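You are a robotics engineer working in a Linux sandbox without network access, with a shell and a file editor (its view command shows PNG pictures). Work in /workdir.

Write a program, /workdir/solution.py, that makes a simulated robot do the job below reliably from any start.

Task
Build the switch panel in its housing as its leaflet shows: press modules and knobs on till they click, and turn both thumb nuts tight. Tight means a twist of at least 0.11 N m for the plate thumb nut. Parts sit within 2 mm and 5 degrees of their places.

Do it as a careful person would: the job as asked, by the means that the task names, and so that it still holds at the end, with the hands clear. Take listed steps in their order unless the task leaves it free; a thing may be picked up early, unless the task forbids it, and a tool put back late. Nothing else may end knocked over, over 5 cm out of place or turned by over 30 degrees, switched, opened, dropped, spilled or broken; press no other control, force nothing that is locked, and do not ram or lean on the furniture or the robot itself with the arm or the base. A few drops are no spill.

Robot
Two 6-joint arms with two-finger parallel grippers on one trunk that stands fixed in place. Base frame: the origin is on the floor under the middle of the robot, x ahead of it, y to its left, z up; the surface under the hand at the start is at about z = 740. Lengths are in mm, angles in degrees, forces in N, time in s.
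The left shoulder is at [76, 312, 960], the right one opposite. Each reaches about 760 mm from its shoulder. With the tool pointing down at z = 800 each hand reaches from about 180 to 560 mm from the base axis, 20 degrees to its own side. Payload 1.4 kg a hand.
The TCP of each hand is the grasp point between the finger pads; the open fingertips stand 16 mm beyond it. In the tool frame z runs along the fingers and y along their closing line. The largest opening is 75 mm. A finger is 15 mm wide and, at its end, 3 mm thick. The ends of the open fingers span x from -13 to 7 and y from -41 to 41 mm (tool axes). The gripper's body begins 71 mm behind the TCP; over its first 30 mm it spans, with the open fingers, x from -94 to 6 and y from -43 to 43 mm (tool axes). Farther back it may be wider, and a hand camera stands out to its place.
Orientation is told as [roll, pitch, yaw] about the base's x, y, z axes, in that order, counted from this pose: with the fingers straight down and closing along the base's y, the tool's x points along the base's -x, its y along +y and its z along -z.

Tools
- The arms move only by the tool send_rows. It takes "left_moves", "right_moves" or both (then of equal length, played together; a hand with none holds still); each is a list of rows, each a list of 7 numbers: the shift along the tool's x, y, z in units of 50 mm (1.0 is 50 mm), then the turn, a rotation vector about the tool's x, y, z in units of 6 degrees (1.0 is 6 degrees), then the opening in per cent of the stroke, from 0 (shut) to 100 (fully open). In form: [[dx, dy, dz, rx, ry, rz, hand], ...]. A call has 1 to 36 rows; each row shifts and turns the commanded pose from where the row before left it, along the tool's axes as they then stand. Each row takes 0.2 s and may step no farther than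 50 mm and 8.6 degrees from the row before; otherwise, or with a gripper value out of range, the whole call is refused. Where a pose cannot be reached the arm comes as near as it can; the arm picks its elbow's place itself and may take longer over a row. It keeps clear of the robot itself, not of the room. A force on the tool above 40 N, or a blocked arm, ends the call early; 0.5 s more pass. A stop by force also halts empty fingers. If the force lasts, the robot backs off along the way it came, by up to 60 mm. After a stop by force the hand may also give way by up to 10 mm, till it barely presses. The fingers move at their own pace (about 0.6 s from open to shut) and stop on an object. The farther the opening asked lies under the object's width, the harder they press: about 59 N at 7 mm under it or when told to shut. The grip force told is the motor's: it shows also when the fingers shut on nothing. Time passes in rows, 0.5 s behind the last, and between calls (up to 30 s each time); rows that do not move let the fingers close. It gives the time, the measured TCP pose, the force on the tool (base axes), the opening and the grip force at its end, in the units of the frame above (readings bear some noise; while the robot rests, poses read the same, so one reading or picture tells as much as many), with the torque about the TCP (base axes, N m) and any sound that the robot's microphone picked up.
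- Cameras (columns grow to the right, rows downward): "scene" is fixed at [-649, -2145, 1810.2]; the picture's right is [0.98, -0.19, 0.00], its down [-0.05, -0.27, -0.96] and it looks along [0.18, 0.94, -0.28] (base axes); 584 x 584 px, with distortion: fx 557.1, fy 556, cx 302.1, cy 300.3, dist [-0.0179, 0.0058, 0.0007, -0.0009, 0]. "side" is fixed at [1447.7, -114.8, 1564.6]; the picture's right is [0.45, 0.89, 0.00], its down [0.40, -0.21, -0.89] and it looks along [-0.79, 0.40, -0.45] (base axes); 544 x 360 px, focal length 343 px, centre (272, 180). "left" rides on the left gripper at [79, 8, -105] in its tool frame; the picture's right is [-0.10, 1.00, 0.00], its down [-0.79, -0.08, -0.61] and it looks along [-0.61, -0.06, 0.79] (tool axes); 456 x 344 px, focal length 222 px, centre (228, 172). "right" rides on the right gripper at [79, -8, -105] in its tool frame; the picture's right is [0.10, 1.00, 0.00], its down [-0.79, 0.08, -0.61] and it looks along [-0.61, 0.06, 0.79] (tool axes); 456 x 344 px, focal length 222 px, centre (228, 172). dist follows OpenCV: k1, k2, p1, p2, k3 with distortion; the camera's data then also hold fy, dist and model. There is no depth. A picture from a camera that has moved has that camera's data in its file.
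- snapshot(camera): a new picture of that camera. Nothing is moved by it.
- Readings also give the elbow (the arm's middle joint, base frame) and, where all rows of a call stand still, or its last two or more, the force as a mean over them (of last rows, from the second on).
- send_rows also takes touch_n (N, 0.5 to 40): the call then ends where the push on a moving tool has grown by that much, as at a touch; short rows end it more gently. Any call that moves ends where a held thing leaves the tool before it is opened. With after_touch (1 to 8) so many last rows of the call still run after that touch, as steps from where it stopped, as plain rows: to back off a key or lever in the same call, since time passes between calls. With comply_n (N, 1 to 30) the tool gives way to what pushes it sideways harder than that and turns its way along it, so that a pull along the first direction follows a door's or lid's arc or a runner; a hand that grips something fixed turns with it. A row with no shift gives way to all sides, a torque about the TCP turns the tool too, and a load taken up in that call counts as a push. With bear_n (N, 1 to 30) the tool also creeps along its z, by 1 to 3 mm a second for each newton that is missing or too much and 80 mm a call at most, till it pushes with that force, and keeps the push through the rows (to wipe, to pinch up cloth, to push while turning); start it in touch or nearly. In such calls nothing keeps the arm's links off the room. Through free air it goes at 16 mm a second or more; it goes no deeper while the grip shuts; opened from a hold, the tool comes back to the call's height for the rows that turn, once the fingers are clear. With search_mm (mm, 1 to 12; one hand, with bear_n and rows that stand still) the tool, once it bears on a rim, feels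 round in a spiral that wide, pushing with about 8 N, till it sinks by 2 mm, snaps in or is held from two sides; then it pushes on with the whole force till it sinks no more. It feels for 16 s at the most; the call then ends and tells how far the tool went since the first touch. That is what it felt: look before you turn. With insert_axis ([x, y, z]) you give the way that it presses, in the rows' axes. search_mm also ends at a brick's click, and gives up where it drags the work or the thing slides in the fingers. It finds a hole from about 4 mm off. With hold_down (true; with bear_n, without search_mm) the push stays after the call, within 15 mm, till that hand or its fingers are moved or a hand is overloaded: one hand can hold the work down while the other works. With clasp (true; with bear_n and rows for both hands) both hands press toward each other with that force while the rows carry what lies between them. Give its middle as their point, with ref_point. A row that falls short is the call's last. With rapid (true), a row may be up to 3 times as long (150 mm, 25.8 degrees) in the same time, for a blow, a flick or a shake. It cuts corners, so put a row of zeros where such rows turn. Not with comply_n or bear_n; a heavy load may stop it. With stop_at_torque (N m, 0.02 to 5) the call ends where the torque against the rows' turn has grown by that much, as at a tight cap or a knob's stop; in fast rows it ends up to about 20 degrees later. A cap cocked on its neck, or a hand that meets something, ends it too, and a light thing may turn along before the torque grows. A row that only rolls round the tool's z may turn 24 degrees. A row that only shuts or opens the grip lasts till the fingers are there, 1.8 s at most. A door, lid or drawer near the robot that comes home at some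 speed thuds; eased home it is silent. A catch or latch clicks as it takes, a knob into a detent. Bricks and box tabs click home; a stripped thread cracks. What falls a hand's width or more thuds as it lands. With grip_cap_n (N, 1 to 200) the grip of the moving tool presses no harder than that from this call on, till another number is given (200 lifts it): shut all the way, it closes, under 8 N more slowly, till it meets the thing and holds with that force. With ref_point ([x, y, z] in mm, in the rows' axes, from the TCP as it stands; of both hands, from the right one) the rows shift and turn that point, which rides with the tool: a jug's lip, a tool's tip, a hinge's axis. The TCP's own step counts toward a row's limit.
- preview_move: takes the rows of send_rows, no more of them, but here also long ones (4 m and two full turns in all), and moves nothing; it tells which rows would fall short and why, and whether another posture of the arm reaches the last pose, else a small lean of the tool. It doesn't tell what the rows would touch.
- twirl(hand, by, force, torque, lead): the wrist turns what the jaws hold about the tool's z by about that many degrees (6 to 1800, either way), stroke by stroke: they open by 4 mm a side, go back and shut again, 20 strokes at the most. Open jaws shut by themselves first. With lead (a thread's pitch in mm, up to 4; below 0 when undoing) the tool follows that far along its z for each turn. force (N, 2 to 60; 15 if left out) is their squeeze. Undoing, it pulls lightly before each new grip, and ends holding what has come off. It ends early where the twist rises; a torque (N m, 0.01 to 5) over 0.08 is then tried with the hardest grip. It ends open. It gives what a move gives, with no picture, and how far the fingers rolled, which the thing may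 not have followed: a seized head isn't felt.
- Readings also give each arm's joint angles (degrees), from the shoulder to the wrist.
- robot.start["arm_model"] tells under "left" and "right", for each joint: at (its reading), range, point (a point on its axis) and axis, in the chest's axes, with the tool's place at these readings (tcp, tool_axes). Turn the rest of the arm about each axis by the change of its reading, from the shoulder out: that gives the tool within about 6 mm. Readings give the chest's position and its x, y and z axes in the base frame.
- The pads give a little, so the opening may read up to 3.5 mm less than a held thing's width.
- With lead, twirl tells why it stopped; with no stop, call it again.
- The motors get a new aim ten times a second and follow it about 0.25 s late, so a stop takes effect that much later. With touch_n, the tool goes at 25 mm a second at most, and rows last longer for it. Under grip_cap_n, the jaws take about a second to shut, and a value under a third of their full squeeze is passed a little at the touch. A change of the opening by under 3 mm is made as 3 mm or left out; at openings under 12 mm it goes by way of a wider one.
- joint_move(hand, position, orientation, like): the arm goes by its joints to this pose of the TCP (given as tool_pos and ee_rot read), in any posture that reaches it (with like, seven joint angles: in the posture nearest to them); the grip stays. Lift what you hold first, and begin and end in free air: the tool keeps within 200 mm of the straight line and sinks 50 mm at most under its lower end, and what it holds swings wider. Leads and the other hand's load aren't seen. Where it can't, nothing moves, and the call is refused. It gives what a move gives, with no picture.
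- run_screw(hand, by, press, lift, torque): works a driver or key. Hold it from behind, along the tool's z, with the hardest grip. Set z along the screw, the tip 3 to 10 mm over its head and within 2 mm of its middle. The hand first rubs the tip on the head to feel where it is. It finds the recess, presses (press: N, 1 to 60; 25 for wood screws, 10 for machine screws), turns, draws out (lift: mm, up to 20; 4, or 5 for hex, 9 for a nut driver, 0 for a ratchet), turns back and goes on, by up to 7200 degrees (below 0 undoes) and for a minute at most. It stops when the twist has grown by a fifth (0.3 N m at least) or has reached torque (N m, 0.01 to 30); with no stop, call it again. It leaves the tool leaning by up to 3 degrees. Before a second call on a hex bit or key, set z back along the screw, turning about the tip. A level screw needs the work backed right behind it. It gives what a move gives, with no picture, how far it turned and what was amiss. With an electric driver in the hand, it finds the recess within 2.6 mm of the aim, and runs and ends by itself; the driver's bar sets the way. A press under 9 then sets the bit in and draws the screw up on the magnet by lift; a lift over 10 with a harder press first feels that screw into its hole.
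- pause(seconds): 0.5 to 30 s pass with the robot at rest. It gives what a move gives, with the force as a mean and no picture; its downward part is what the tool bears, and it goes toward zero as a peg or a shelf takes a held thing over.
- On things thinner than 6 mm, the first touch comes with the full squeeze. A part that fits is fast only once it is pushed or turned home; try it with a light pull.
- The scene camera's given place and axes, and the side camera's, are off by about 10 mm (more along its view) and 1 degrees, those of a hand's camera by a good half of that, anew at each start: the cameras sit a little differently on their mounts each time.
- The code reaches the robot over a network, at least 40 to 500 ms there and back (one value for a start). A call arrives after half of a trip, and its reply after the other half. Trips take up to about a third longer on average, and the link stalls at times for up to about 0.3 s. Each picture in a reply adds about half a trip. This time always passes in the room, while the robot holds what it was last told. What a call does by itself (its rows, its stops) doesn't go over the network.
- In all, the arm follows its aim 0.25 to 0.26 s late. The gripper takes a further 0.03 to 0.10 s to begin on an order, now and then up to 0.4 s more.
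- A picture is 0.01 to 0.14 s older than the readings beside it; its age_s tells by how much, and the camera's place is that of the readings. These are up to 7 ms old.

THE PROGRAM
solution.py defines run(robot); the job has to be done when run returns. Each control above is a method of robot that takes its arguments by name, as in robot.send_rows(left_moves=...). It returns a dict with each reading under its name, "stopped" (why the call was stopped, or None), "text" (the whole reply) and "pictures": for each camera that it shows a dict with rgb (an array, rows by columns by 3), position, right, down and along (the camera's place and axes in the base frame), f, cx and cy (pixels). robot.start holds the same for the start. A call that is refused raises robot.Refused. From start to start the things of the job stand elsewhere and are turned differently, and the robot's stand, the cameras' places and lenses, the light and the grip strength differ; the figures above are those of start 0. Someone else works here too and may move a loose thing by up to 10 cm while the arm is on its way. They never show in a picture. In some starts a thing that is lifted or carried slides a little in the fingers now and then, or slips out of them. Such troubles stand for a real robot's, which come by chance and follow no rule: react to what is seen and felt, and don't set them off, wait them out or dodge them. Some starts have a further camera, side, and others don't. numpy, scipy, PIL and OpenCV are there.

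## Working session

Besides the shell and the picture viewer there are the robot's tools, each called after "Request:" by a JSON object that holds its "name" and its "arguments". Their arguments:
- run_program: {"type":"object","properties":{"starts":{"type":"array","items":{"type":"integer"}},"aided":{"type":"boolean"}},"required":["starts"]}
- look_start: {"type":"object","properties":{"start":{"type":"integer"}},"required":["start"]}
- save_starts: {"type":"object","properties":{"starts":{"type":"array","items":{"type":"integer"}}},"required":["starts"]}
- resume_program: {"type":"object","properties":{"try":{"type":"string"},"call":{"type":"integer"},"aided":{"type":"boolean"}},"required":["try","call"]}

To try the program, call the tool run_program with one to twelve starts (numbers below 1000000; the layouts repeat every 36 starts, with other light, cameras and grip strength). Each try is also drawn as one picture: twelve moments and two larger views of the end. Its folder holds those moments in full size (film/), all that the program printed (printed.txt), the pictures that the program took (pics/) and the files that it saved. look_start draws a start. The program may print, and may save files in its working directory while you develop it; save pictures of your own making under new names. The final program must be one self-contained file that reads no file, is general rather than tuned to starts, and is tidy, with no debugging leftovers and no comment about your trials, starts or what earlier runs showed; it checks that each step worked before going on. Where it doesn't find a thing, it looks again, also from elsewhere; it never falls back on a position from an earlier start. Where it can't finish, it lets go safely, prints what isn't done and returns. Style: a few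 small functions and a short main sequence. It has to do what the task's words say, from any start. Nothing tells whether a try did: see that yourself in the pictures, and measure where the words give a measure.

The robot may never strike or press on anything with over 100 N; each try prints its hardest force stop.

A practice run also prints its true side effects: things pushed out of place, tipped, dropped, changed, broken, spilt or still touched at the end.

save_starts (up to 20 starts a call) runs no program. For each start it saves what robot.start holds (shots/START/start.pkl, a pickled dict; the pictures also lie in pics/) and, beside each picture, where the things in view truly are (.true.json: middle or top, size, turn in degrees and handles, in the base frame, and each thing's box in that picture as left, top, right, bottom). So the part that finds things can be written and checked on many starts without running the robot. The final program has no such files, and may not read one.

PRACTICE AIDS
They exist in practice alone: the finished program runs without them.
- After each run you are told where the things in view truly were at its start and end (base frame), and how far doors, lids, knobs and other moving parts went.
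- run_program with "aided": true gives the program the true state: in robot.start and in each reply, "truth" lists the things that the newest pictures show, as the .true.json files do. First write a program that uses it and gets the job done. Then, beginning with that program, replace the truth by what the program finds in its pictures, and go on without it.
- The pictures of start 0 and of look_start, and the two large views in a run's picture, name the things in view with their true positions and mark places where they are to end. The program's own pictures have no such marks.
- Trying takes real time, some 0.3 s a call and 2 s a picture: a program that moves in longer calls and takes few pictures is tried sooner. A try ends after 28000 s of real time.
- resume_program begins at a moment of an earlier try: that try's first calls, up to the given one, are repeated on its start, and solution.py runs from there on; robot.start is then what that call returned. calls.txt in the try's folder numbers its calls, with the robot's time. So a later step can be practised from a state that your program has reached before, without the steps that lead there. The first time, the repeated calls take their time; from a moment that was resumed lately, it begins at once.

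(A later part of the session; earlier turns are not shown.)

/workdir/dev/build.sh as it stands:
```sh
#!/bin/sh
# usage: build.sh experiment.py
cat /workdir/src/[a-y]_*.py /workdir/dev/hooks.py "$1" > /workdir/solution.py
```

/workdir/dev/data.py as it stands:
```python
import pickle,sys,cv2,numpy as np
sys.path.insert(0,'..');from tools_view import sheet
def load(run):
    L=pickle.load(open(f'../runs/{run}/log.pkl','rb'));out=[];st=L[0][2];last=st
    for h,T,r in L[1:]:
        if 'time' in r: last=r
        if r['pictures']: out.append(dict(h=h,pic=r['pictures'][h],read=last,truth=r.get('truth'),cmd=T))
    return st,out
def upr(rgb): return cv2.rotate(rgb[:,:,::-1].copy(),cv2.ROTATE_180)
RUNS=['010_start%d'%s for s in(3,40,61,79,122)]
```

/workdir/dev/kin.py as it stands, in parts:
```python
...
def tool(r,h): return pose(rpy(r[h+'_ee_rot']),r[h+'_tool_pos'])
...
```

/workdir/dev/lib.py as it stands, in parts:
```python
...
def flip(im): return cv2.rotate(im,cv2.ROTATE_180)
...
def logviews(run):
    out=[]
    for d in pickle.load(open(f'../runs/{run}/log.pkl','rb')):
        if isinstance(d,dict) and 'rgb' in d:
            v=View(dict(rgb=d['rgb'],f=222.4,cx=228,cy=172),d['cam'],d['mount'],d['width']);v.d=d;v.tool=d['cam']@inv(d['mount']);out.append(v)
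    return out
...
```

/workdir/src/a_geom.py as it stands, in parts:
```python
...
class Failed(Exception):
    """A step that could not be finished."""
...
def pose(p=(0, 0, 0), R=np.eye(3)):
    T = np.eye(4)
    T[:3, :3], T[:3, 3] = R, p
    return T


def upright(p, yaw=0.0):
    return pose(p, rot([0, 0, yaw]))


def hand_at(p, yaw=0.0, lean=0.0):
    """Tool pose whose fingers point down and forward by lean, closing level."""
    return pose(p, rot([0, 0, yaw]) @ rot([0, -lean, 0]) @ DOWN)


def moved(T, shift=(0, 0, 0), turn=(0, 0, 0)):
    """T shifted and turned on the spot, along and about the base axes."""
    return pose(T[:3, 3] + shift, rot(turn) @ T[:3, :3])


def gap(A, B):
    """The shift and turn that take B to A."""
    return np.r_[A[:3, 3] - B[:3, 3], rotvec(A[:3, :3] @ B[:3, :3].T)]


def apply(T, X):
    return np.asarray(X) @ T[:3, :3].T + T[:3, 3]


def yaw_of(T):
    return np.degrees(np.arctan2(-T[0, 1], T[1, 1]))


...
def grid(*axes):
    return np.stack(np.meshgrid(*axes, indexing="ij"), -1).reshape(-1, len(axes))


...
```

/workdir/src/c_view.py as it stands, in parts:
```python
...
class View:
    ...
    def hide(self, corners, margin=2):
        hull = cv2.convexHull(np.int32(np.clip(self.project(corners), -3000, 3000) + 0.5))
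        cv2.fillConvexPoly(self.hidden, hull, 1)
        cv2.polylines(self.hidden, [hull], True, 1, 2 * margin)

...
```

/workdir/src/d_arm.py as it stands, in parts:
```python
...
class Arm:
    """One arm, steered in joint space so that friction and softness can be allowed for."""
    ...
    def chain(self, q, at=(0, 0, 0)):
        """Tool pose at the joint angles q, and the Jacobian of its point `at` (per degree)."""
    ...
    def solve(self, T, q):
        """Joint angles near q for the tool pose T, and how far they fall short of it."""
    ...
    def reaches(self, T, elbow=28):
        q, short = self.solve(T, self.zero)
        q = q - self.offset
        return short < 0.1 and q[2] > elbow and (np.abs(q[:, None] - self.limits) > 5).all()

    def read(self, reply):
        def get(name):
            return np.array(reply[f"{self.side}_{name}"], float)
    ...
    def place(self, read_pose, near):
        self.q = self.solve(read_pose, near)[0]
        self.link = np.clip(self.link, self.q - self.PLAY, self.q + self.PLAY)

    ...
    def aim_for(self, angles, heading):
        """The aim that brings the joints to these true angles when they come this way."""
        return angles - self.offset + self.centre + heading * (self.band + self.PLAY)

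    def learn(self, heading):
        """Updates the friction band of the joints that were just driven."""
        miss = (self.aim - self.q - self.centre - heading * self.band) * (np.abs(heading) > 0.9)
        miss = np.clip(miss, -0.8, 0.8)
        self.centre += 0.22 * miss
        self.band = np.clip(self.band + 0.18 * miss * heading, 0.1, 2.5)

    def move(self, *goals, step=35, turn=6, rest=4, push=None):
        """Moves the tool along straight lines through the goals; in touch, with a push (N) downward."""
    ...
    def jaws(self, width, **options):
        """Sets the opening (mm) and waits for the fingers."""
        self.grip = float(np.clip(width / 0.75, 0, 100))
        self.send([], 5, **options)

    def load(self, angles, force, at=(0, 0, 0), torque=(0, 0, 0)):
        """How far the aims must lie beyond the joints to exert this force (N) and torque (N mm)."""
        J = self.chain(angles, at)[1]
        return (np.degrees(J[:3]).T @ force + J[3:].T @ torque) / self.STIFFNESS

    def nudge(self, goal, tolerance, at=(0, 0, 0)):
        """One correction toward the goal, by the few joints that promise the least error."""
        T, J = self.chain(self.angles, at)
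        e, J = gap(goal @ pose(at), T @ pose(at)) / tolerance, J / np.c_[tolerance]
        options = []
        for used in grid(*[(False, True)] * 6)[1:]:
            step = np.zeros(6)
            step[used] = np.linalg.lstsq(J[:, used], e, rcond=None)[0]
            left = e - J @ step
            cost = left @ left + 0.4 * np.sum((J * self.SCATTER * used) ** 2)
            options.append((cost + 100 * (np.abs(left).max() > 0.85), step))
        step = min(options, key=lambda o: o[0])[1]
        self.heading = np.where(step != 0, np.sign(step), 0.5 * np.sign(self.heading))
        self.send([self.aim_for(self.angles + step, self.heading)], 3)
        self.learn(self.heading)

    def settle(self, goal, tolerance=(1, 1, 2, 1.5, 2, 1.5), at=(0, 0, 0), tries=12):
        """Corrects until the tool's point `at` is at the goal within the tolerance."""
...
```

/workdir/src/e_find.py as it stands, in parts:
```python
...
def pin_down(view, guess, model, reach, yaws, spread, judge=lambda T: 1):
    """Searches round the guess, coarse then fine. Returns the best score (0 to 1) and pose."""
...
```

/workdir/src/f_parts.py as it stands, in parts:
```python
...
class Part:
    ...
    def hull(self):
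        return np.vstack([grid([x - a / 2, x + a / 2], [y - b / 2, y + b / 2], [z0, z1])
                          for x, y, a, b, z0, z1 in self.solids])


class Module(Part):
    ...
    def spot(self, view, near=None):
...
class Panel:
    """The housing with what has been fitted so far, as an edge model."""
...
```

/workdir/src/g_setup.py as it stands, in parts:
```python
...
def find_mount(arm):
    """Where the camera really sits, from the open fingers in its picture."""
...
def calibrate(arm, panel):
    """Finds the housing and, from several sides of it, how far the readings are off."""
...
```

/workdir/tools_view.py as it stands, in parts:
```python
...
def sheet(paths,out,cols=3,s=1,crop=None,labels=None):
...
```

```bash
cd /workdir && cat > src/h_handle.py <<'E'
# ---------------------------------------------------------------- picking

SURVEY = {"left": ((330, 230, 960, 0, 5), (430, 260, 960, 0, 28), (420, 120, 930, -25, 15),
                   (400, 330, 940, -25, 15), (330, 110, 940, 20, 10), (480, 150, 930, 15, 30)),
          "right": ((380, -120, 880, 0, 0), (420, -100, 930, 25, 15), (360, -30, 900, -15, 5),
                    (470, -170, 890, 0, 25), (350, -200, 900, 20, 5))}


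def park(arm):
    arm.grip = 100.0
    arm.move(moved(arm.pose, (0, 0, max(0, 880 - arm.pose[2, 3]))),
             hand_at((300, 330 if arm.side == "left" else -330, 950)))


def survey(arm, parts):
    """Looks from one place after another until all the parts have been seen well."""
    scores = {part: 0.5 for part in parts}
    arm.grip = 100.0
    for x, y, z, yaw, lean in SURVEY[arm.side]:
        if min(scores.values()) > 0.6:
            break
        arm.move(hand_at((x, y, z), yaw, lean))
        view = arm.look()
        for part in parts:
            for score, T in part.spot(view) if scores[part] < 0.7 else ():
                if score > scores[part]:
                    scores[part], part.place = score, T


def seat_of(arm, part, shift=(0, 0, 0)):
    return arm.housing @ pose(np.add(part.seat, shift))


def choose_lean(arm, part):
    """The steepest hand that reaches both the part and its seat."""
    places = (part.place, seat_of(arm, part), seat_of(arm, part, (0, 0, part.rim + 10)))
    for elbow in (32, 24, 15):
        for lean in (32, 36, 40, 44, 47):
            if all(arm.reaches(T @ part.grasp(lean), elbow) for T in places):
                return lean
    return 50


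def approach(arm, part):
    """Brings the open fingers round the part, looking on the way. False if it is not where it was."""
    arm.grip = 100.0
    for height in (65, 30, 0):
        grasp = part.grasp(choose_lean(arm, part))
        goal = moved(part.place @ grasp, part.place[:3, 0] * -0.4 * height + [0, 0, height])
        if height:
            arm.move(goal)
        else:
            arm.grip = min(100.0, (part.size + 25) / 0.75)
            arm.move(moved(goal, (0, 0, 22)), moved(goal, (0, 0, 6)), step=10)
            arm.settle(goal)
        before = part.place
        score, part.place = max(part.spot(arm.look(), before[:3, 3]), key=lambda f: f[0], default=(0, None))
        note("spot", height, score, gap(part.place, before) if score else None)
        if score < 0.5:
            part.place = None
            return False
        if norm(gap(part.place, before)) > 8 + height / 2:
            return False
    note("settle", arm.settle(part.place @ grasp, (1, 0.7, 1.2, 1.5, 2, 1)))
    return True


def holds(arm, part):
    return abs(arm.width - part.size) < 2.5


def rise(arm, z=860):
    arm.move(moved(arm.pose, (0, 0, max(z - arm.pose[2, 3], 0))), step=20, rest=2, push=0)


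def pick(arm, part):
    """Takes the part from wherever it lies now and lifts it."""
    for _ in range(6):
        if part.place is None:
            survey(arm, [part])
        if part.place is not None and approach(arm, part):
            arm.held = inv(arm.pose) @ part.place
            arm.jaws(0)
            note("shut", arm.width)
            if holds(arm, part):
                rise(arm, 875)
                return
            arm.jaws(part.size + 25)
        rise(arm)
    raise Failed(f"the {part.name} could not be picked up")


# ---------------------------------------------------------------- fitting

def measure(arm, panel, part):
    """Looks at the held part and the panel together, and updates where both are."""
    view, guess = arm.look(), arm.pose @ arm.held
    score, T = pin_down(view, guess, part, (3, 3, 3), (0,), (1, 1, 1, 0.3, 0.3, 0.3))
    arm.held = inv(arm.pose) @ T
    view.hide(apply(T, part.hull()))
    prior = upright(arm.housing[:3, 3], yaw_of(arm.housing))
    share, arm.housing = pin_down(view, prior, panel, (3, 3, 3), (0,), (3, 3, 3, 0.5, 0.5, 0.5))
    note("measure", score, gap(T, guess), share, gap(arm.housing, prior), "off", off_seat(arm, part))


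def off_seat(arm, part):
    return gap(arm.pose @ arm.held, seat_of(arm, part))


def over_seat(arm, part, x, y, z):
    """The tool pose that has the held part this far off its seat."""
    return seat_of(arm, part, (x, y, z)) @ inv(arm.held)


def feel_round(arm, part, x, y):
    """Bears lightly on the rim and stirs, harder each turn, until the part drops in."""
    at, push = arm.held[:3, 3], 3
    q = arm.solve(over_seat(arm, part, x, y, part.rim), arm.angles)[0]
    aim = arm.aim_for(q, np.array([0, 1, 0, 0, 0, 0]))
    arm.send([aim, aim + arm.load(q, (0, 0, -push), at)], 2)
    for turn in range(7):
        off = off_seat(arm, part)
        note("  feel", turn, off - [0, 0, part.rim, 0, 0, 0])
        if off[2] < part.rim - 6:
            return True
        if norm(off[:2]) > 5 or turn == 6:
            return False
        a = (turn + np.arange(1, 9) / 8) * 2 * np.pi
        radius = 0.8 + 0.55 * a / (2 * np.pi)
        arm.send([aim + arm.load(q, f, at) for f in np.c_[radius * np.cos(a), radius * np.sin(a), 0 * a - push]], 0)


def enter(arm, panel, part):
    """Starts the held part into or onto its counterpart."""
    at = arm.held[:3, 3]
    arm.move(over_seat(arm, part, 0, 0, part.rim + 50), over_seat(arm, part, 0, 0, part.rim + 16), step=25)
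    measure(arm, panel, part)
    for x, y in ((0, 0), (1, 0), (-1, 0), (0, 0.7), (0, -0.7), (2, 0), (-2, 0), (0, 0)):
        arm.move(over_seat(arm, part, x, y, part.rim + 8), push=0)
        n = arm.settle(over_seat(arm, part, x, y, part.rim + 5), (1, 1, 2, 1, 1.5, 1), at)
        measure(arm, panel, part)
        m = arm.settle(over_seat(arm, part, x, y, part.rim + 2.5), (0.5, 0.4, 1.5, 1, 1.5, 0.7), at)
        note("settled", n, m, off_seat(arm, part))
        if feel_round(arm, part, x, y):
            return
    raise Failed(f"the {part.name} would not go in")


def relax(arm):
    """Takes the load off the arm without moving the tool."""
    for _ in range(2):
        arm.send([arm.aim_for(arm.angles, np.zeros(6))], 2)


def press(arm, part):
    """Slides the part home and presses, harder and harder, until it clicks."""
    arm.heard.clear()
    x, y = off_seat(arm, part)[:2] + [0.6, -0.2]
    goal = over_seat(arm, part, x, y, 0)
    arm.move(goal, step=4, push=4)
    q = arm.solve(goal, arm.angles)[0]
    for push in (8, 13, 18, 23, 28, 32):
        note("  press", off_seat(arm, part), arm.force, arm.heard)
        if arm.heard & {"snap", "click"}:
            break
        arm.send([arm.aim_for(q, arm.heading) + arm.load(q, (0, 0, -push), arm.held[:3, 3])], 3)
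    arm.send([arm.aim_for(q, np.zeros(6))], 3)
    relax(arm)
    note("pressed", off_seat(arm, part), arm.heard)
    return bool(arm.heard & {"snap", "click"})


def let_go(arm, part):
    arm.jaws(part.size + 8)
    arm.held = None
    arm.move(moved(arm.pose, (-5, 0, 25)), moved(arm.pose, (-20, 0, 60)), step=10, push=0)


def fit_module(arm, panel, part):
    pick(arm, part)
    enter(arm, panel, part)
    part.fitted = press(arm, part)
    let_go(arm, part)


E
cat > dev/hooks.py <<'E'
import pickle
np.set_printoptions(precision=1,suppress=True,linewidth=200)
LOG=[];NOTES=[];SENDS=[];NOW=[0,0]
def dump():
    pickle.dump(LOG,open('log.pkl','wb'));pickle.dump(SENDS,open('sends.pkl','wb'));open('notes.txt','w').write('\n'.join(NOTES)+'\n')
def note(*a):
    NOTES.append('%4d %3d '%(NOW[0],len(LOG)-1)+' '.join('%.2f'%x if isinstance(x,(float,np.floating)) else re.sub(r'\s+',' ',str(x)).replace('[ ','[') for x in a))
def P(x,y,z,yaw=0,lean=0): return hand_at((x,y,z),yaw,lean)
_look=Arm.look
def look(self,tag=''):
    v=_look(self);LOG.append(dict(tag=tag,side=self.side,rgb=np.uint8(v.rgb),cam=v.cam,mount=self.mount,width=self.width,link=self.link.copy(),offset=self.offset.copy(),housing=self.housing,held=self.held,time=self.reply['time']));return v
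Arm.look=look
_send=Arm.send
def send(self,aims,rest=2,**o):
    q0,a0=self.q.copy(),self.aim.copy();r=_send(self,aims,rest,**o);NOW[0]=self.reply['time']
    SENDS.append(dict(side=self.side,q0=q0,a0=a0,aims=aims,rest=rest,q=self.q.copy(),heading=self.heading.copy(),band=self.band.copy(),centre=self.centre.copy(),force=self.force,moment=self.moment,time=NOW[0],width=self.width))
    if not r: note('STOP',self.reply['stopped'][:110],self.force)
    h=re.findall('heard: .*',self.reply['text'])
    if h: note('   ',h)
    return r
Arm.send=send
def truth(robot,name):
    T=robot.snapshot(camera='side' if 'side' in robot.start['pictures'] else 'scene').get('truth',[])
    return [(t['centre'],t['yaw'],t['tilt'],t['foot_top_z']) for t in T if t['name'].startswith(name)]
def sound(arm): return [l for l in arm.reply['text'].split('\n') if not l.startswith(('left','right','time','chest'))]
def state(arm): return {k:getattr(arm,k) for k in ('offset','link','band','centre','heading','grip','aim','command','mount','told_mount','housing','held','zero','points','axes','home','limits')}
E
cat > dev/e11.py <<'E'
def run(robot):
    L=Arm(robot,'left');R=Arm(robot,'right');panel=Panel()
    try:
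        park(R)
        note(find_mount(L));calibrate(L,panel);note(L.offset,L.housing[:3,3],yaw_of(L.housing))
        survey(L,panel.modules)
        for part in panel.modules: note(part.name,None if part.place is None else (part.place[:3,3],round(yaw_of(part.place))))
        for part in panel.modules:
            note('=====',part.name)
            fit_module(L,panel,part)
        park(L)
        print([p.fitted for p in panel.modules])
    finally:
        dump();pickle.dump(dict(left=state(L),right=state(R)),open('state.pkl','wb'))
E
cd dev && ./build.sh e11.py && python3 -c "import sys;sys.path.insert(0,'..');import solution"
```

```text
(no output)
```

Request:
{"name": "run_program", "arguments": {"starts": [0]}}

```text
start 0: the program ran to its end; ended at 405 s after 230 calls; force stops 0; side effects: none; picture: runs/015_start0/film.png
truly, at the start (base frame, mm): brass cover plate middle [590.0, -185.0, 760.0], turned -90.0 degrees; black dimmer module middle [630.0, 231.0, 764.0], turned -81.0 degrees; white switch module middle [404.0, 245.0, 760.0], turned -94.0 degrees; blue dimmer module middle [402.0, 132.0, 764.0], turned -121.0 degrees; red switch module middle [545.0, 242.0, 760.0], turned -122.0 degrees; yellow dimmer module middle [505.0, 175.0, 764.0], turned -99.0 degrees; green switch module middle [471.0, 237.0, 760.0], turned -83.0 degrees; plate thumb nut middle [415.0, -9.0, 755.0], turned -91.0 degrees; plate thumb nut middle [425.0, -58.0, 755.0], turned -94.0 degrees; black dimmer knob middle [425.0, -110.0, 756.0], turned -90.0 degrees; blue dimmer knob middle [425.0, -162.0, 756.0], turned -90.0 degrees; yellow dimmer knob middle [425.0, -214.0, 756.0], turned -90.0 degrees; water pipe leaflet middle [420.0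, 696.0, 873.0], turned 180.0 degrees
truly, at the end (base frame, mm): brass cover plate middle [590.0, -185.0, 760.0], turned -90.0 degrees; black dimmer module middle [594.0, 61.0, 783.0], turned -91.0 degrees; white switch module middle [594.0, 30.0, 779.0], turned -91.0 degrees; blue dimmer module middle [594.0, -1.0, 783.0], turned -90.0 degrees; red switch module middle [526.0, 61.0, 779.0], turned -90.0 degrees; yellow dimmer module middle [526.0, 30.0, 783.0], turned -91.0 degrees; green switch module middle [526.0, -1.0, 779.0], turned -91.0 degrees; plate thumb nut middle [415.0, -9.0, 755.0], turned -91.0 degrees; plate thumb nut middle [425.0, -58.0, 755.0], turned -94.0 degrees; black dimmer knob middle [425.0, -110.0, 756.0], turned -90.0 degrees; blue dimmer knob middle [425.0, -162.0, 756.0], turned -90.0 degrees; yellow dimmer knob middle [425.0, -214.0, 756.0], turned -90.0 degrees; copper lock lever middle [415.0, -530.0, 757.0], turned -90.0 degrees; black lock lever middle [470.0, -530.0, 757.0], turned -90.0 degrees; brass lock lever middle [525.0, -530.0, 757.0], turned -90.0 degrees; dead bolt middle [600.0, -506.0, 748.0], turned -90.0 degrees
[True, True, True, True, True, True]
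```

```bash
cd /workdir; cut -c1-170 runs/015_start0/notes.txt
```

```text
   3  -1 True
  25   4 [0. 0.4 -0.3 1. -0.6 0.8] [558.1 24.5 783. ] -0.85
  29   5 blue module (array([398.3, 127.7, 739.4]), -32)
  29   5 white module (array([401.9, 241.5, 738.2]), -4)
  29   5 black module (array([624.2, 223.1, 740.3]), 6)
  29   5 green module (array([468.7, 231.8, 739.3]), 6)
  29   5 yellow module (array([500.6, 169.4, 740.1]), -11)
  29   5 red module (array([542.9, 235.2, 737.8]), -32)
  29   5 ===== blue module
  34   6 spot 65 0.84 [3.9 -1.8 0.9 0. 0. 0.3]
  37   7 spot 30 0.91 [0.3 0.2 -0.1 0. 0. 0.4]
  43   8 spot 0 0.84 [0.1 1. 0.2 0. 0. 0.2]
  46   8 settle 1
  48   8 shut 20.10
  54   9 measure 0.87 [-0.3 0.8 -0.1 0.2 -0.1 -0.1] 0.97 [-0.1 0.9 1.6 -0.1 -0.1 0.1] off [2.2 -1.5 53. -0.6 -0.8 -0.4]
  59  10 measure 0.93 [-0. 0. 0.1 0.2 -0.1 0.1] 0.97 [-0.4 -0.1 -0.8 -0. 0. -0. ] off [1. -0.3 29.7 0.4 -0. -0.1]
  62  10 settled 2 2 [0.5 -0.1 28.5 0.4 0.1 -0. ]
  64  10  feel 0 [-0. 0.1 -9.4 0.4 0.2 0. ]
  66  10  press [0. -0. 6. 0.1 -0.2 0.1] [6.6 -5.3 10.1] set()
  68  10  press [-0.8 -0.1 4.1 0. -0.1 0. ] [-6.3 3.8 11.3] set()
  69  10   ['heard: snap']
  69  10  press [-2. 0.6 -4.4 0.2 0.2 0. ] [0.2 -0.9 15.2] {'snap'}
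  74  10 pressed [0.8 -0. 0.8 0.1 -0.3 0.2] {'snap'}
  79  10 ===== white module
  82  11 spot 65 0.86 [2.2 1.2 2.1 0. 0. -0.4]
  85  12 spot 30 0.87 [-0.5 -0.3 -0.4 0. 0. 0.1]
  92  13 spot 0 0.80 [-0.2 0.1 -0.1 0. 0. -0.1]
  92  13 settle 0
  95  13 shut 20.10
 101  14 measure 0.81 [0.1 -0.5 0.1 0.2 -0. -0. ] 0.82 [0.7 0.7 0.3 0. -0.1 0.1] off [1.4 -7.3 50.5 -0.5 -0.7 -0.4]
 108  15 measure 0.80 [-0.3 -0.1 0.3 0. 0. -0.1] 0.77 [-0.6 -0.7 -0.5 -0.1 -0.1 -0.2] off [0.6 0.7 30.5 1. -0. 0.3]
 126  15 settled 3 99 [-0.7 0.5 25. 0.1 -0.4 0.5]
 128  15  feel 0 [-2.2 0.9 -1.7 0.4 0.3 0.4]
 130  15  feel 1 [-1.8 1.3 -1.7 0.6 0.5 0.4]
 132  15  feel 2 [-1.6 1.4 -1.4 0.4 0.2 0.4]
 135  15  feel 3 [0.3 1.3 -8.4 0.5 0.2 0.4]
 137  15  press [-0.1 0.3 7. 0.1 0.1 -0.1] [3.8 -3.1 7.3] set()
 139  15  press [-0.5 0.5 4.5 0. -0.1 -0.5] [6.4 -5.7 11.3] set()
 140  15  press [-1.6 0.9 2.6 0.1 0.1 -0.5] [3.6 -4.3 16. ] set()
 142  15  press [-4.1 1.4 0.5 0.2 0.6 -0.6] [-1.6 -0.1 18.6] set()
 143  15   ['heard: snap']
 143  15  press [-6.8 2.3 -8.9 0.4 1.4 -0.7] [-4.2 3.2 20.7] {'snap'}
 148  15 pressed [-0.2 0.4 0.9 0.2 0.2 -0.3] {'snap'}
 153  15 ===== black module
 156  16 spot 65 0.81 [5.9 1.6 0.2 0. 0. 1.4]
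 158  17 spot 30 0.86 [-0.6 2.4 -0.6 0. 0. 0.5]
 165  18 spot 0 0.91 [-0.8 0.6 -0.3 0. 0. 0.1]
 165  18 settle 0
 168  18 shut 20.10
 174  19 measure 0.87 [-0.3 -0.1 -0.4 0.2 0. -0.1] 0.70 [0.1 0.8 -0.3 0.1 -0.6 0.1] off [-5.7 -0.5 36.8 0.4 1.1 -0.2]
 179  20 measure 0.82 [0.3 0. -0.2 0.1 -0. -0.1] 0.69 [0.1 -0.4 0. -0.1 -0.7 -0.1] off [-0.1 0.4 28. 0.7 -0.2 0.2]
 182  20 settled 2 2 [-0.8 0.4 27.7 0.6 -0.1 0.5]
 184  20  feel 0 [-3.1 0.3 -2. 0.6 0.5 0.3]
 186  20  feel 1 [-2.6 0.1 -1.7 0.5 0.4 0.3]
 188  20  feel 2 [-2.7 0.1 -1.6 0.6 0.5 0.3]
 191  20  feel 3 [-2.1 0.2 -1.7 0.5 0.3 0.4]
 193  20  feel 4 [3.6 -1.8 -1.3 -0.2 -0.6 0.4]
 195  20  feel 5 [5.7 -1. -1.9 -0.2 -1. 0.5]
 199  21 measure 0.71 [-0.2 0. 0.2 0.2 -0.1 0. ] 0.66 [0.2 0. 1.1 0. -1. -0. ] off [0.9 -0.4 27.5 0. 0.1 0.1]
 199  21 settled 1 0 [0.9 -0.4 27.5 0. 0.1 0.1]
 201  21  feel 0 [-2.1 1.1 -3.3 0.3 0.7 0.1]
 203  21  feel 1 [-1.9 1. -3.3 0.3 0.6 0.1]
 205  21  feel 2 [-1.7 0.8 -3.2 0.4 0.8 0.1]
 207  21  feel 3 [-0.5 0.3 -9.3 0.2 0.5 0.1]
 210  21  press [-1. -0.1 4.5 0. 0.4 -0.2] [0.6 -1.8 9.3] set()
 211  21  press [-1.4 0.1 1.7 0.1 0.4 -0.4] [-6.9 1.8 12.4] set()
 213  21   ['heard: snap']
 213  21  press [-3.3 0.6 -6.2 0.2 0.7 -0.5] [-1.2 0.4 15.5] {'snap'}
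 217  21 pressed [0.1 -0.1 -0.5 -0.1 -0.2 -0.3] {'snap'}
 222  21 ===== green module
 225  22 spot 65 0.83 [3.8 2.5 0. 0. 0. 0.6]
 228  23 spot 30 0.89 [-0.3 -0.1 -0.4 0. 0. 0.4]
 232  24 spot 0 0.90 [-2.3 -0.5 0.7 0. 0. -0.4]
 241  24 settle 5
 243  24 shut 20.10
 249  25 measure 0.81 [0.8 0.2 -0.1 0.1 -0. -0. ] 0.87 [-0.2 -0.9 -0.5 -0.2 -0.4 0.1] off [-1.7 1.2 38.8 0.2 -0.4 -0.2]
 259  26 measure 0.73 [0.2 0.1 -0. 0.1 -0.1 0. ] 0.82 [0.1 -0.3 -0. -0.1 -0.4 -0. ] off [0.9 -0.2 31.3 -0.1 -0.6 0.1]
 262  26 settled 5 2 [-0.2 0. 26.6 -0. -0.2 0.6]
 264  26  feel 0 [-0.4 0.3 -8.6 0.2 0.1 0.6]
 266  26  press [0. 0. 7. 0.3 0. -0.5] [0.1 -1.3 9.2] set()
 268  26  press [-0.8 0.1 2.9 0.2 0.1 -0.5] [-0.9 -0.7 13.1] set()
 269  26   ['heard: snap']
 269  26  press [-2.2 0.7 -3.7 0.4 0.5 -0.6] [-5.7 3.5 15.2] {'snap'}
 274  26 pressed [0.8 -0.2 0.9 0.3 -0.1 -0.4] {'snap'}
 279  26 ===== yellow module
 281  27 spot 65 0.76 [3.9 0.5 1.1 0. 0. 0.3]
 284  28 spot 30 0.91 [1.1 1. -1.4 0. 0. 0.3]
 289  29 spot 0 0.91 [-0.5 0. -0.1 0. 0. 0.2]
 289  29 settle 0
 292  29 shut 20.10
 297  30 measure 0.85 [-1.2 0.5 -0.2 0.2 -0. 0. ] 0.71 [-0.1 0.2 -0.4 -0.2 -0.2 -0. ] off [-3.2 0.4 38.4 0.3 -0.1 0.1]
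 301  31 measure 0.89 [-0.2 0.1 0.2 0.1 -0. 0. ] 0.74 [0.1 -0.3 0.3 -0.4 -0.1 0. ] off [0.2 0.5 30.6 0.3 -0.2 -0.1]
 309  31 settled 1 5 [0.3 0. 27.2 0.3 -0. -0.4]
 311  31  feel 0 [-2.4 1.7 -1.5 0.6 0.5 -0.4]
 313  31  feel 1 [-2. 1.7 -1.5 0.6 0.4 -0.4]
 315  31  feel 2 [-1.9 1.6 -1.4 0.5 0.4 -0.4]
 318  31  feel 3 [0.7 0.2 -3.2 0.3 0. -0.3]
 320  31  feel 4 [0.6 0.5 -4.4 0.2 0. 0. ]
 322  31  feel 5 [0.7 0.8 -8. 0.3 0.2 0.4]
 325  31  press [-0.3 0.8 6.8 0.3 0.5 0.1] [-0.7 -1. 10.3] set()
 326  31  press [-1.3 0.5 2.6 0.2 0.5 -0.4] [0.9 -2.4 12.9] set()
 328  31   ['heard: snap']
 328  31  press [-2.7 0.6 -3.4 0.1 0.7 -0.6] [-1.6 -1. 14.6] {'snap'}
 332  31 pressed [0.4 0.3 1.2 0.1 -0. -0.4] {'snap'}
 337  31 ===== red module
 340  32 spot 65 0.88 [2.1 -0.5 0.7 0. 0. -1.9]
 342  33 spot 30 0.90 [0.6 2.3 0.4 0. 0. 0.2]
 347  34 spot 0 0.88 [-0.7 -0.1 -0.1 0. 0. 0. ]
 356  34 settle 5
 358  34 shut 20.10
 363  35 measure 0.89 [-0.8 0.1 -0. 0. -0.1 -0. ] 0.71 [1.9 2.5 -0.4 0.4 -0.2 0.1] off [-1.6 -4.9 42.4 -0.9 -0.5 -0.3]
 375  36 measure 0.86 [0. -0.3 -0. -0.2 -0. -0. ] 0.67 [-1.3 -1.6 0.5 0.6 0. -0.2] off [1.4 0.5 30.6 0.2 -0.6 0.1]
 378  36 settled 6 2 [-0.1 -0.5 28.4 -0. -0.2 -0.2]
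 380  36  feel 0 [-2.1 0.7 -2.9 0.3 0.5 -0.2]
 382  36  feel 1 [-1.7 0.4 -2.8 0.3 0.4 -0.2]
 384  36  feel 2 [-0.2 -0.4 -3.1 0.1 0.1 -0.2]
 386  36  feel 3 [0.7 -0.5 -6.8 0.1 0.1 -0.1]
 389  36  press [0.2 -0.1 5.6 0.2 0.2 -0.1] [-1.8 0.3 10.7] set()
 390  36  press [-0.5 0.3 3.6 0.3 0.3 -0.1] [-1.3 0. 13.8] set()
 392  36   ['heard: snap']
 392  36  press [-1.9 0.4 -4.8 0.4 0.8 -0.2] [-2.9 0.6 14.8] {'snap'}
 396  36 pressed [0.7 -0.5 -0.2 0.2 0.2 -0.1] {'snap'}
```

```bash
cd /workdir && python3 - <<'E'
p='/workdir/src/d_arm.py';s=open(p).read()
i=s.index('    def nudge(')
s=s[:i]+'''    def error(self, goal, at, landing):
        """How far the tool's point `at` is from the goal, and its Jacobian.

        For a landing, the errors are those left once the shoulder alone has made up the height.
        """
        T, J = self.chain(self.angles, at)
        shear = np.eye(6)
        if landing:
            shear[[0, 1, 3, 4, 5], 2] = -J[[0, 1, 3, 4, 5], 1] / J[2, 1]
        return shear @ gap(goal @ pose(at), T @ pose(at)), shear @ J

    def nudge(self, e, J):
        """One correction of the error, by the few joints that promise to leave the least of it."""
        options = []
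        for used in grid(*[(False, True)] * 6)[1:]:
            step = np.zeros(6)
            step[used] = np.linalg.lstsq(J[:, used], e, rcond=None)[0]
            left = e - J @ step
            cost = left @ left + 0.4 * np.sum((J * self.SCATTER * used) ** 2)
            options.append((cost + 100 * (np.abs(left).max() > 0.85), step))
        step = min(options, key=lambda o: o[0])[1]
        self.heading = np.where(step != 0, np.sign(step), 0.5 * np.sign(self.heading))
        self.send([self.aim_for(self.angles + step, self.heading)], 3)
        self.learn(self.heading)

    def settle(self, goal, tolerance=(1, 1, 2, 1.5, 2, 1.5), at=(0, 0, 0), height=0, tries=12):
        """Corrects until the tool's point `at` is at the goal, or that high over a landing on it."""
        for n in range(tries + 1):
            e, J = self.error(goal, at, height > 0)
            e[2] += height
            if (np.abs(e) < tolerance).all():
                return n
            if n < tries:
                self.nudge(e / tolerance, J / np.c_[list(tolerance)])
        return 99

    def land(self, goal, at, depth):
        """Lowers the tool's point by the shoulder alone, aiming this deep. Returns the aim."""
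        e, J = self.error(goal, at, True)
        q, self.heading = self.angles, np.array([0.0, 1, 0, 0, 0, 0])
        q[1] += (e[2] - depth) / J[2, 1]
        self.send([self.aim_for(q, self.heading)], 2)
        return self.aim


'''
open(p,'w').write(s)
p='/workdir/src/h_handle.py';s=open(p).read()
s=s.replace('''    q = arm.solve(over_seat(arm, part, x, y, part.rim), arm.angles)[0]
    aim = arm.aim_for(q, np.array([0, 1, 0, 0, 0, 0]))
    arm.send([aim, aim + arm.load(q, (0, 0, -push), at)], 2)
''','''    aim, q = arm.land(over_seat(arm, part, x, y, part.rim), at, 2), arm.angles
    note("  landed", off_seat(arm, part) - [0, 0, part.rim, 0, 0, 0])
    arm.send([aim + arm.load(q, (0, 0, -push), at)], 2)
''')
s=s.replace('''        n = arm.settle(over_seat(arm, part, x, y, part.rim + 5), (1, 1, 2, 1, 1.5, 1), at)
        measure(arm, panel, part)
        m = arm.settle(over_seat(arm, part, x, y, part.rim + 2.5), (0.5, 0.4, 1.5, 1, 1.5, 0.7), at)
''','''        n = arm.settle(over_seat(arm, part, x, y, part.rim), (1, 1, 2.5, 1, 1.5, 1), at, 6)
        measure(arm, panel, part)
        m = arm.settle(over_seat(arm, part, x, y, part.rim), (0.5, 0.4, 2.5, 1, 1.5, 0.7), at, 4.5)
''').replace("in ((0, 0), (1, 0), (-1, 0), (0, 0.7), (0, -0.7), (2, 0), (-2, 0), (0, 0)):","in np.array([(0, 0), (1, 0), (-1, 0), (0, 0.7), (0, -0.7), (2, 0), (-2, 0), (0, 0)]) + (0.5, 0):")
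open(p,'w').write(s)
E
cat > dev/e12.py <<'E'
def run(robot):
    L=Arm(robot,'left');R=Arm(robot,'right');panel=Panel()
    try:
        park(L)
        note(find_mount(R));calibrate(R,panel);note(R.offset,R.housing[:3,3],yaw_of(R.housing))
        H=R.housing
        for x,y,z,yaw,lean in SURVEY['right']: R.move(P(x,y,z,yaw,lean));R.look('survey')
        for x,y,z,yaw,lean in [(-20,-215,80,0,30),(10,-215,40,0,36),(20,-215,15,0,40),(-10,-190,60,25,30),(-10,-230,60,-25,30)]:
            R.move(P(*apply(H,(x,y,z)),yaw,lean));R.look('plate')
        R.move(P(*apply(H,(-150,-200,70)),0,20))
        for y in (-230,-190,-140,-85,-35):
          for x,z,yaw,lean in [(-165,50,25,15),(-150,20,30,32)]:
            R.move(P(*apply(H,(x,y,z)),yaw,lean));R.look('strip')
        park(R)
        note(find_mount(L));calibrate(L,panel);note(L.offset,L.housing[:3,3],yaw_of(L.housing))
        survey(L,panel.modules)
        for part in panel.modules: note(part.name,None if part.place is None else (part.place[:3,3],round(yaw_of(part.place))))
        for part in panel.modules:
            note('=====',part.name)
            fit_module(L,panel,part)
        H=L.housing
        for x,y,z,yaw,lean in ((-70, 50, 100, -55, 25), (-70, 10, 90, -15, 28), (-60, 40, 70, 5, 38), (-30, 40, 50, -30, 38)):
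            L.move(P(*apply(H,(x,y,z)),yaw,lean));L.look('full')
        park(L)
        print([p.fitted for p in panel.modules])
    finally:
        dump();pickle.dump(dict(left=state(L),right=state(R)),open('state.pkl','wb'))
E
cd dev && ./build.sh e12.py
```

```text
(no output)
```

Request:
{"name": "run_program", "arguments": {"starts": [0,40,61]}}

```text
start 0: the program ran to its end; ended at 429 s after 259 calls; force stops 0; side effects: none; picture: runs/016_start0/film.png
truly, at the start (base frame, mm): brass cover plate middle [590.0, -185.0, 760.0], turned -90.0 degrees; black dimmer module middle [630.0, 231.0, 764.0], turned -81.0 degrees; white switch module middle [404.0, 245.0, 760.0], turned -94.0 degrees; blue dimmer module middle [402.0, 132.0, 764.0], turned -121.0 degrees; red switch module middle [545.0, 242.0, 760.0], turned -122.0 degrees; yellow dimmer module middle [505.0, 175.0, 764.0], turned -99.0 degrees; green switch module middle [471.0, 237.0, 760.0], turned -83.0 degrees; plate thumb nut middle [415.0, -9.0, 755.0], turned -91.0 degrees; plate thumb nut middle [425.0, -58.0, 755.0], turned -94.0 degrees; black dimmer knob middle [425.0, -110.0, 756.0], turned -90.0 degrees; blue dimmer knob middle [425.0, -162.0, 756.0], turned -90.0 degrees; yellow dimmer knob middle [425.0, -214.0, 756.0], turned -90.0 degrees; water pipe leaflet middle [420.0, 696.0, 873.0], turned 180.0 degrees
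truly, at the end (base frame, mm): brass cover plate middle [590.0, -185.0, 760.0], turned -90.0 degrees; black dimmer module middle [594.0, 61.0, 783.0], turned -90.0 degrees; white switch module middle [594.0, 30.0, 779.0], turned -91.0 degrees; blue dimmer module middle [594.0, -1.0, 783.0], turned -90.0 degrees; red switch module middle [526.0, 61.0, 779.0], turned -90.0 degrees; yellow dimmer module middle [526.0, 30.0, 783.0], turned -91.0 degrees; green switch module middle [526.0, -1.0, 779.0], turned -91.0 degrees; plate thumb nut middle [415.0, -9.0, 755.0], turned -91.0 degrees; plate thumb nut middle [425.0, -58.0, 755.0], turned -94.0 degrees; black dimmer knob middle [425.0, -110.0, 756.0], turned -90.0 degrees; blue dimmer knob middle [425.0, -162.0, 756.0], turned -90.0 degrees; yellow dimmer knob middle [425.0, -214.0, 756.0], turned -90.0 degrees; copper lock lever middle [415.0, -530.0, 757.0], turned -90.0 degrees; black lock lever middle [470.0, -530.0, 757.0], turned -90.0 degrees; brass lock lever middle [525.0, -530.0, 757.0], turned -90.0 degrees; dead bolt middle [600.0, -506.0, 748.0], turned -90.0 degrees
[True, True, True, True, True, True]

start 40: the program ran to its end; ended at 581 s after 312 calls; force stops 0; side effects: none; picture: runs/016_start40/film.png
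truly, at the start (base frame, mm): brass cover plate middle [590.0, -135.0, 760.0], turned -90.0 degrees; black dimmer module middle [642.0, 184.0, 764.0], turned -125.0 degrees; white switch module middle [449.0, 378.0, 760.0], turned -59.0 degrees; blue dimmer module middle [371.0, 105.0, 764.0], turned -100.0 degrees; red switch module middle [602.0, 324.0, 760.0], turned -122.0 degrees; yellow dimmer module middle [479.0, 193.0, 764.0], turned -66.0 degrees; green switch module middle [376.0, 254.0, 760.0], turned -67.0 degrees; plate thumb nut middle [425.0, 44.0, 755.0], turned -90.0 degrees; plate thumb nut middle [422.0, 9.0, 755.0], turned -93.0 degrees; black dimmer knob middle [429.0, -33.0, 756.0], turned -94.0 degrees; blue dimmer knob middle [428.0, -77.0, 756.0], turned -82.0 degrees; yellow dimmer knob middle [418.0, -129.0, 756.0], turned -88.0 degrees; water pipe leaflet middle [420.0, 746.0, 873.0], turned 180.0 degrees; copper lock lever middle [415.0, -480.0, 757.0], turned -90.0 degrees
truly, at the end (base frame, mm): brass cover plate middle [590.0, -135.0, 760.0], turned -90.0 degrees; black dimmer module middle [594.0, 111.0, 783.0], turned -90.0 degrees; white switch module middle [594.0, 80.0, 779.0], turned -90.0 degrees; blue dimmer module middle [594.0, 49.0, 783.0], turned -90.0 degrees; red switch module middle [526.0, 111.0, 779.0], turned -91.0 degrees; yellow dimmer module middle [526.0, 80.0, 783.0], turned -90.0 degrees; green switch module middle [526.0, 49.0, 779.0], turned -90.0 degrees; plate thumb nut middle [425.0, 44.0, 755.0], turned -90.0 degrees; plate thumb nut middle [422.0, 9.0, 755.0], turned -93.0 degrees; black dimmer knob middle [429.0, -33.0, 756.0], turned -94.0 degrees; blue dimmer knob middle [428.0, -77.0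, 756.0], turned -82.0 degrees; yellow dimmer knob middle [418.0, -129.0, 756.0], turned -88.0 degrees; copper lock lever middle [415.0, -480.0, 757.0], turned -90.0 degrees; black lock lever middle [470.0, -480.0, 757.0], turned -90.0 degrees; brass lock lever middle [525.0, -480.0, 757.0], turned -90.0 degrees; dead bolt middle [600.0, -456.0, 748.0], turned -90.0 degrees
[True, True, True, True, True, True]

start 61: the program ran to its end; ended at 681 s after 343 calls; force stops 0; side effects: none; picture: runs/016_start61/film.png
truly, at the start (base frame, mm): brass cover plate middle [640.0, -135.0, 760.0], turned -90.0 degrees; black dimmer module middle [694.0, 284.0, 764.0], turned -92.0 degrees; white switch module middle [518.0, 342.0, 760.0], turned -107.0 degrees; blue dimmer module middle [480.0, 115.0, 764.0], turned -67.0 degrees; red switch module middle [599.0, 391.0, 760.0], turned -71.0 degrees; yellow dimmer module middle [557.0, 232.0, 764.0], turned -79.0 degrees; green switch module middle [472.0, 266.0, 760.0], turned -69.0 degrees; plate thumb nut middle [475.0, 30.0, 755.0], turned -93.0 degrees; plate thumb nut middle [481.0, -22.0, 755.0], turned -87.0 degrees; black dimmer knob middle [475.0, -60.0, 756.0], turned -90.0 degrees; blue dimmer knob middle [475.0, -112.0, 756.0], turned -90.0 degrees; yellow dimmer knob middle [475.0, -164.0, 756.0], turned -90.0 degrees; water pipe leaflet middle [470.0, 746.0, 873.0], turned -180.0 degrees
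truly, at the end (base frame, mm): brass cover plate middle [640.0, -135.0, 760.0], turned -90.0 degrees; black dimmer module middle [644.0, 111.0, 783.0], turned -90.0 degrees; white switch module middle [644.0, 80.0, 779.0], turned -90.0 degrees; blue dimmer module middle [644.0, 49.0, 783.0], turned -90.0 degrees; red switch module middle [576.0, 111.0, 779.0], turned -90.0 degrees; yellow dimmer module middle [576.0, 80.0, 783.0], turned -90.0 degrees; green switch module middle [576.0, 49.0, 779.0], turned -90.0 degrees; plate thumb nut middle [475.0, 30.0, 755.0], turned -93.0 degrees; plate thumb nut middle [481.0, -22.0, 755.0], turned -87.0 degrees; black dimmer knob middle [475.0, -60.0, 756.0], turned -90.0 degrees; blue dimmer knob middle [475.0, -112.0, 756.0], turned -90.0 degrees; yellow dimmer knob middle [475.0, -164.0, 756.0], turned -90.0 degrees; copper lock lever middle [465.0, -480.0, 757.0], turned -90.0 degrees; black lock lever middle [520.0, -480.0, 757.0], turned -90.0 degrees; brass lock lever middle [575.0, -480.0, 757.0], turned -90.0 degrees; dead bolt middle [650.0, -455.0, 748.0], turned -90.0 degrees
[True, True, True, True, True, True]
```

```bash
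cd /workdir; for s in 0 40 61; do echo == $s; head -2 runs/016_start$s/notes.txt | tail -1; grep -c feel runs/016_start$s/notes.txt; grep -E "=====|settled|landed|feel 0|pressed|STOP|99" runs/016_start$s/notes.txt | awk '{$1="";$2="";print}' | sed 's/ -\?0\.[0-9]\? -\?0\.[0-9]\? -\?0\.[0-9]\? \?\]/]/' | tr -s ' ' | tr '\n' ' ' | sed 's/=====/\n/g' | cut -c1-420; echo; done
```

```text
== 0
  21   4 [0. 0.2 -0.7 -1.9 4.1 2.5] [578.9 19.8 783. ] -1.08
6
 blue module (array([399.3, 128.1, 738.9]), -32)  
 blue module  settled 10 3 [1.5 -0.9 29.7 -0.8 -1.4 -0.2]  landed [1. -0.6 3.6 -0.7 -1.3 -0.2]  feel 0 [-1.1 0.7 -8.2]  pressed [-0.2 -0.2 -0.6] {'snap'}  
 white module  settled 4 2 [1.9 -0.5 29.2]  landed [0.3 0.4 -0.4]  feel 0 [-0.5 0.7 -8.1]  pressed [0.9 0.7 1.6] {'snap'}  
 black module  settled 2 2 [0.8 -0.3 29.2]  landed [-1.6 1. -3.8]  feel 0 [-1. 0.6 -6.1]  pressed [-0.3 -2.1 -1.] {'snap'}  
 green module  settled 2 1 [2.1 -1.1 30.7]  landed [0.5 0. 0.6]  feel 0 [-0.2 0.7 -7.6]  pressed [1.1 0.2 1.] {'snap'}  
 yellow module  settled 3 1 [2.2 -1. 29.7]  landed [0.9 -0.4 0.9]  feel 0 [-1.2 1. -9.6 0.5 1.2 -0.1]  pressed [0.6 1.3 0.3] {'snap'}  
 red module  settled 2 1 [0.9 -1.2 28.4]  landed [-1. -0. -2.9]  feel 0 [-1.8 0.6 -9.9 1.1 1. 0.3]  press [-1.7 -0.8 3.8] [0.5 -2.9 9.9] set()  pressed [-1.4 -1.6 -1.2] {'snap'} 

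== 40
  34   5 [-0. 0.7 -0.7 2.2 2.3 -3.1] [557.8 73.9 783. ] 0.09
7
 
 blue module  settled 5 10 [2.4 -0.9 31.7]  landed [0.3 0.2 -1.1]  feel 0 [-1. 0.8 -9.2 0.6 1.4 0.1]  pressed [-0.4 -0.1 -0.] {'snap'}  
 white module  settled 3 9 [2.5 -1. 31.1]  landed [1.7 -0.7 3.2]  feel 0 [-0.2 0.2 -4.]  pressed [0.9 -1.6 1.6] {'snap'}  
 black module  settled 5 3 [0.9 -0.6 29.1]  landed [-0.8 -0. -3.5]  feel 0 [-1.2 0.1 -9.5]  pressed [0.7 -0.8 0.8] {'snap'}  
 green module  settled 2 3 [1.5 -0.5 29.3]  landed [-0.3 0.6 -2.1]  feel 0 [-0.5 0.8 -6.8]  pressed [1. 0.1 0.9] {'snap'}  
 yellow module  settled 1 1 [1.6 -0.6 29.5]  landed [0.1 0.1 -0.5]  feel 0 [-1.2 0.8 -7.6]  pressed [0. 0.3 1.4] {'snap'}  
 red module  settled 1 4 [1.4 -1.2 29.2]  landed [-0.1 -0.5 -0.5]  feel 0 [-1.4 0.3 -8.]  pressed [0.1 -0.8 0.3] {'snap'} 

== 61
  33   5 [-0. 0.4 -0.4 0.6 -1.7 -0.5] [606. 88.8 783. ] 0.83
6
 
 blue module  settled 9 99 [5.9 -2.7 38.]  landed [1.3 -0.4 -7. -0.1 1.1 -0. ]  feel 0 [0.9 -0.3 -16.6 0. 1.3 -0. ]  pressed [1.1 -0.8 2.3] {'snap'}  
 white module  settled 5 8 [1.6 -0.4 28.9 -0.7 -1.2 -0. ]  landed [1. -0.2 1.7 -0.6 -1. -0. ]  feel 0 [-1.6 0.5 -7.6]  pressed [-0. 0.5 1.] {'snap'}  
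 black module  settled 9 2 [1.9 -0.6 30.6]  landed [0.3 -0. -0.3]  feel 0 [-0.9 0.5 -7.1]  pressed [0.7 0.1 2.3] {'snap'}  
 green module  settled 5 4 [1.4 -0.7 30.9]  landed [1.1 -0.6 -1.1]  feel 0 [-0.1 0.1 -8.2]  pressed [1. -1.8 1.5] {'snap'}  
 yellow module  settled 4 2 [2.4 -0.6 30.7]  landed [1.5 -0.1 2.8]  feel 0 [-1.3 0.8 -6.3 0.3 1.5 0.5]  pressed [-0.2 0.1 1.9] {'snap'}  
 red module  settled 1 4 [1.9 -1.1 28.8]  landed [0.9 -0.7 2.2]  feel 0 [-1.2 0.2 -8.6]  pressed [-0. -0.9 0.4] {'snap'} 
```

```bash
cd /workdir/dev && cat > t.py <<'E'
from lib import *
ims=[]
for run in ('016_start0','016_start40','016_start61'):
    V=logviews(run);S=[v for v in V if v.d['tag']=='strip']
    ims+=[cv2.resize(flip(np.uint8(S[k].rgb[:,:,::-1]))[150:310,110:370],None,fx=2.3,fy=2.3,interpolation=cv2.INTER_CUBIC) for k in (3,6,9)]
sheet(ims,'../v/a.png',3)
E
python3 t.py
```

```text
(no output)
```

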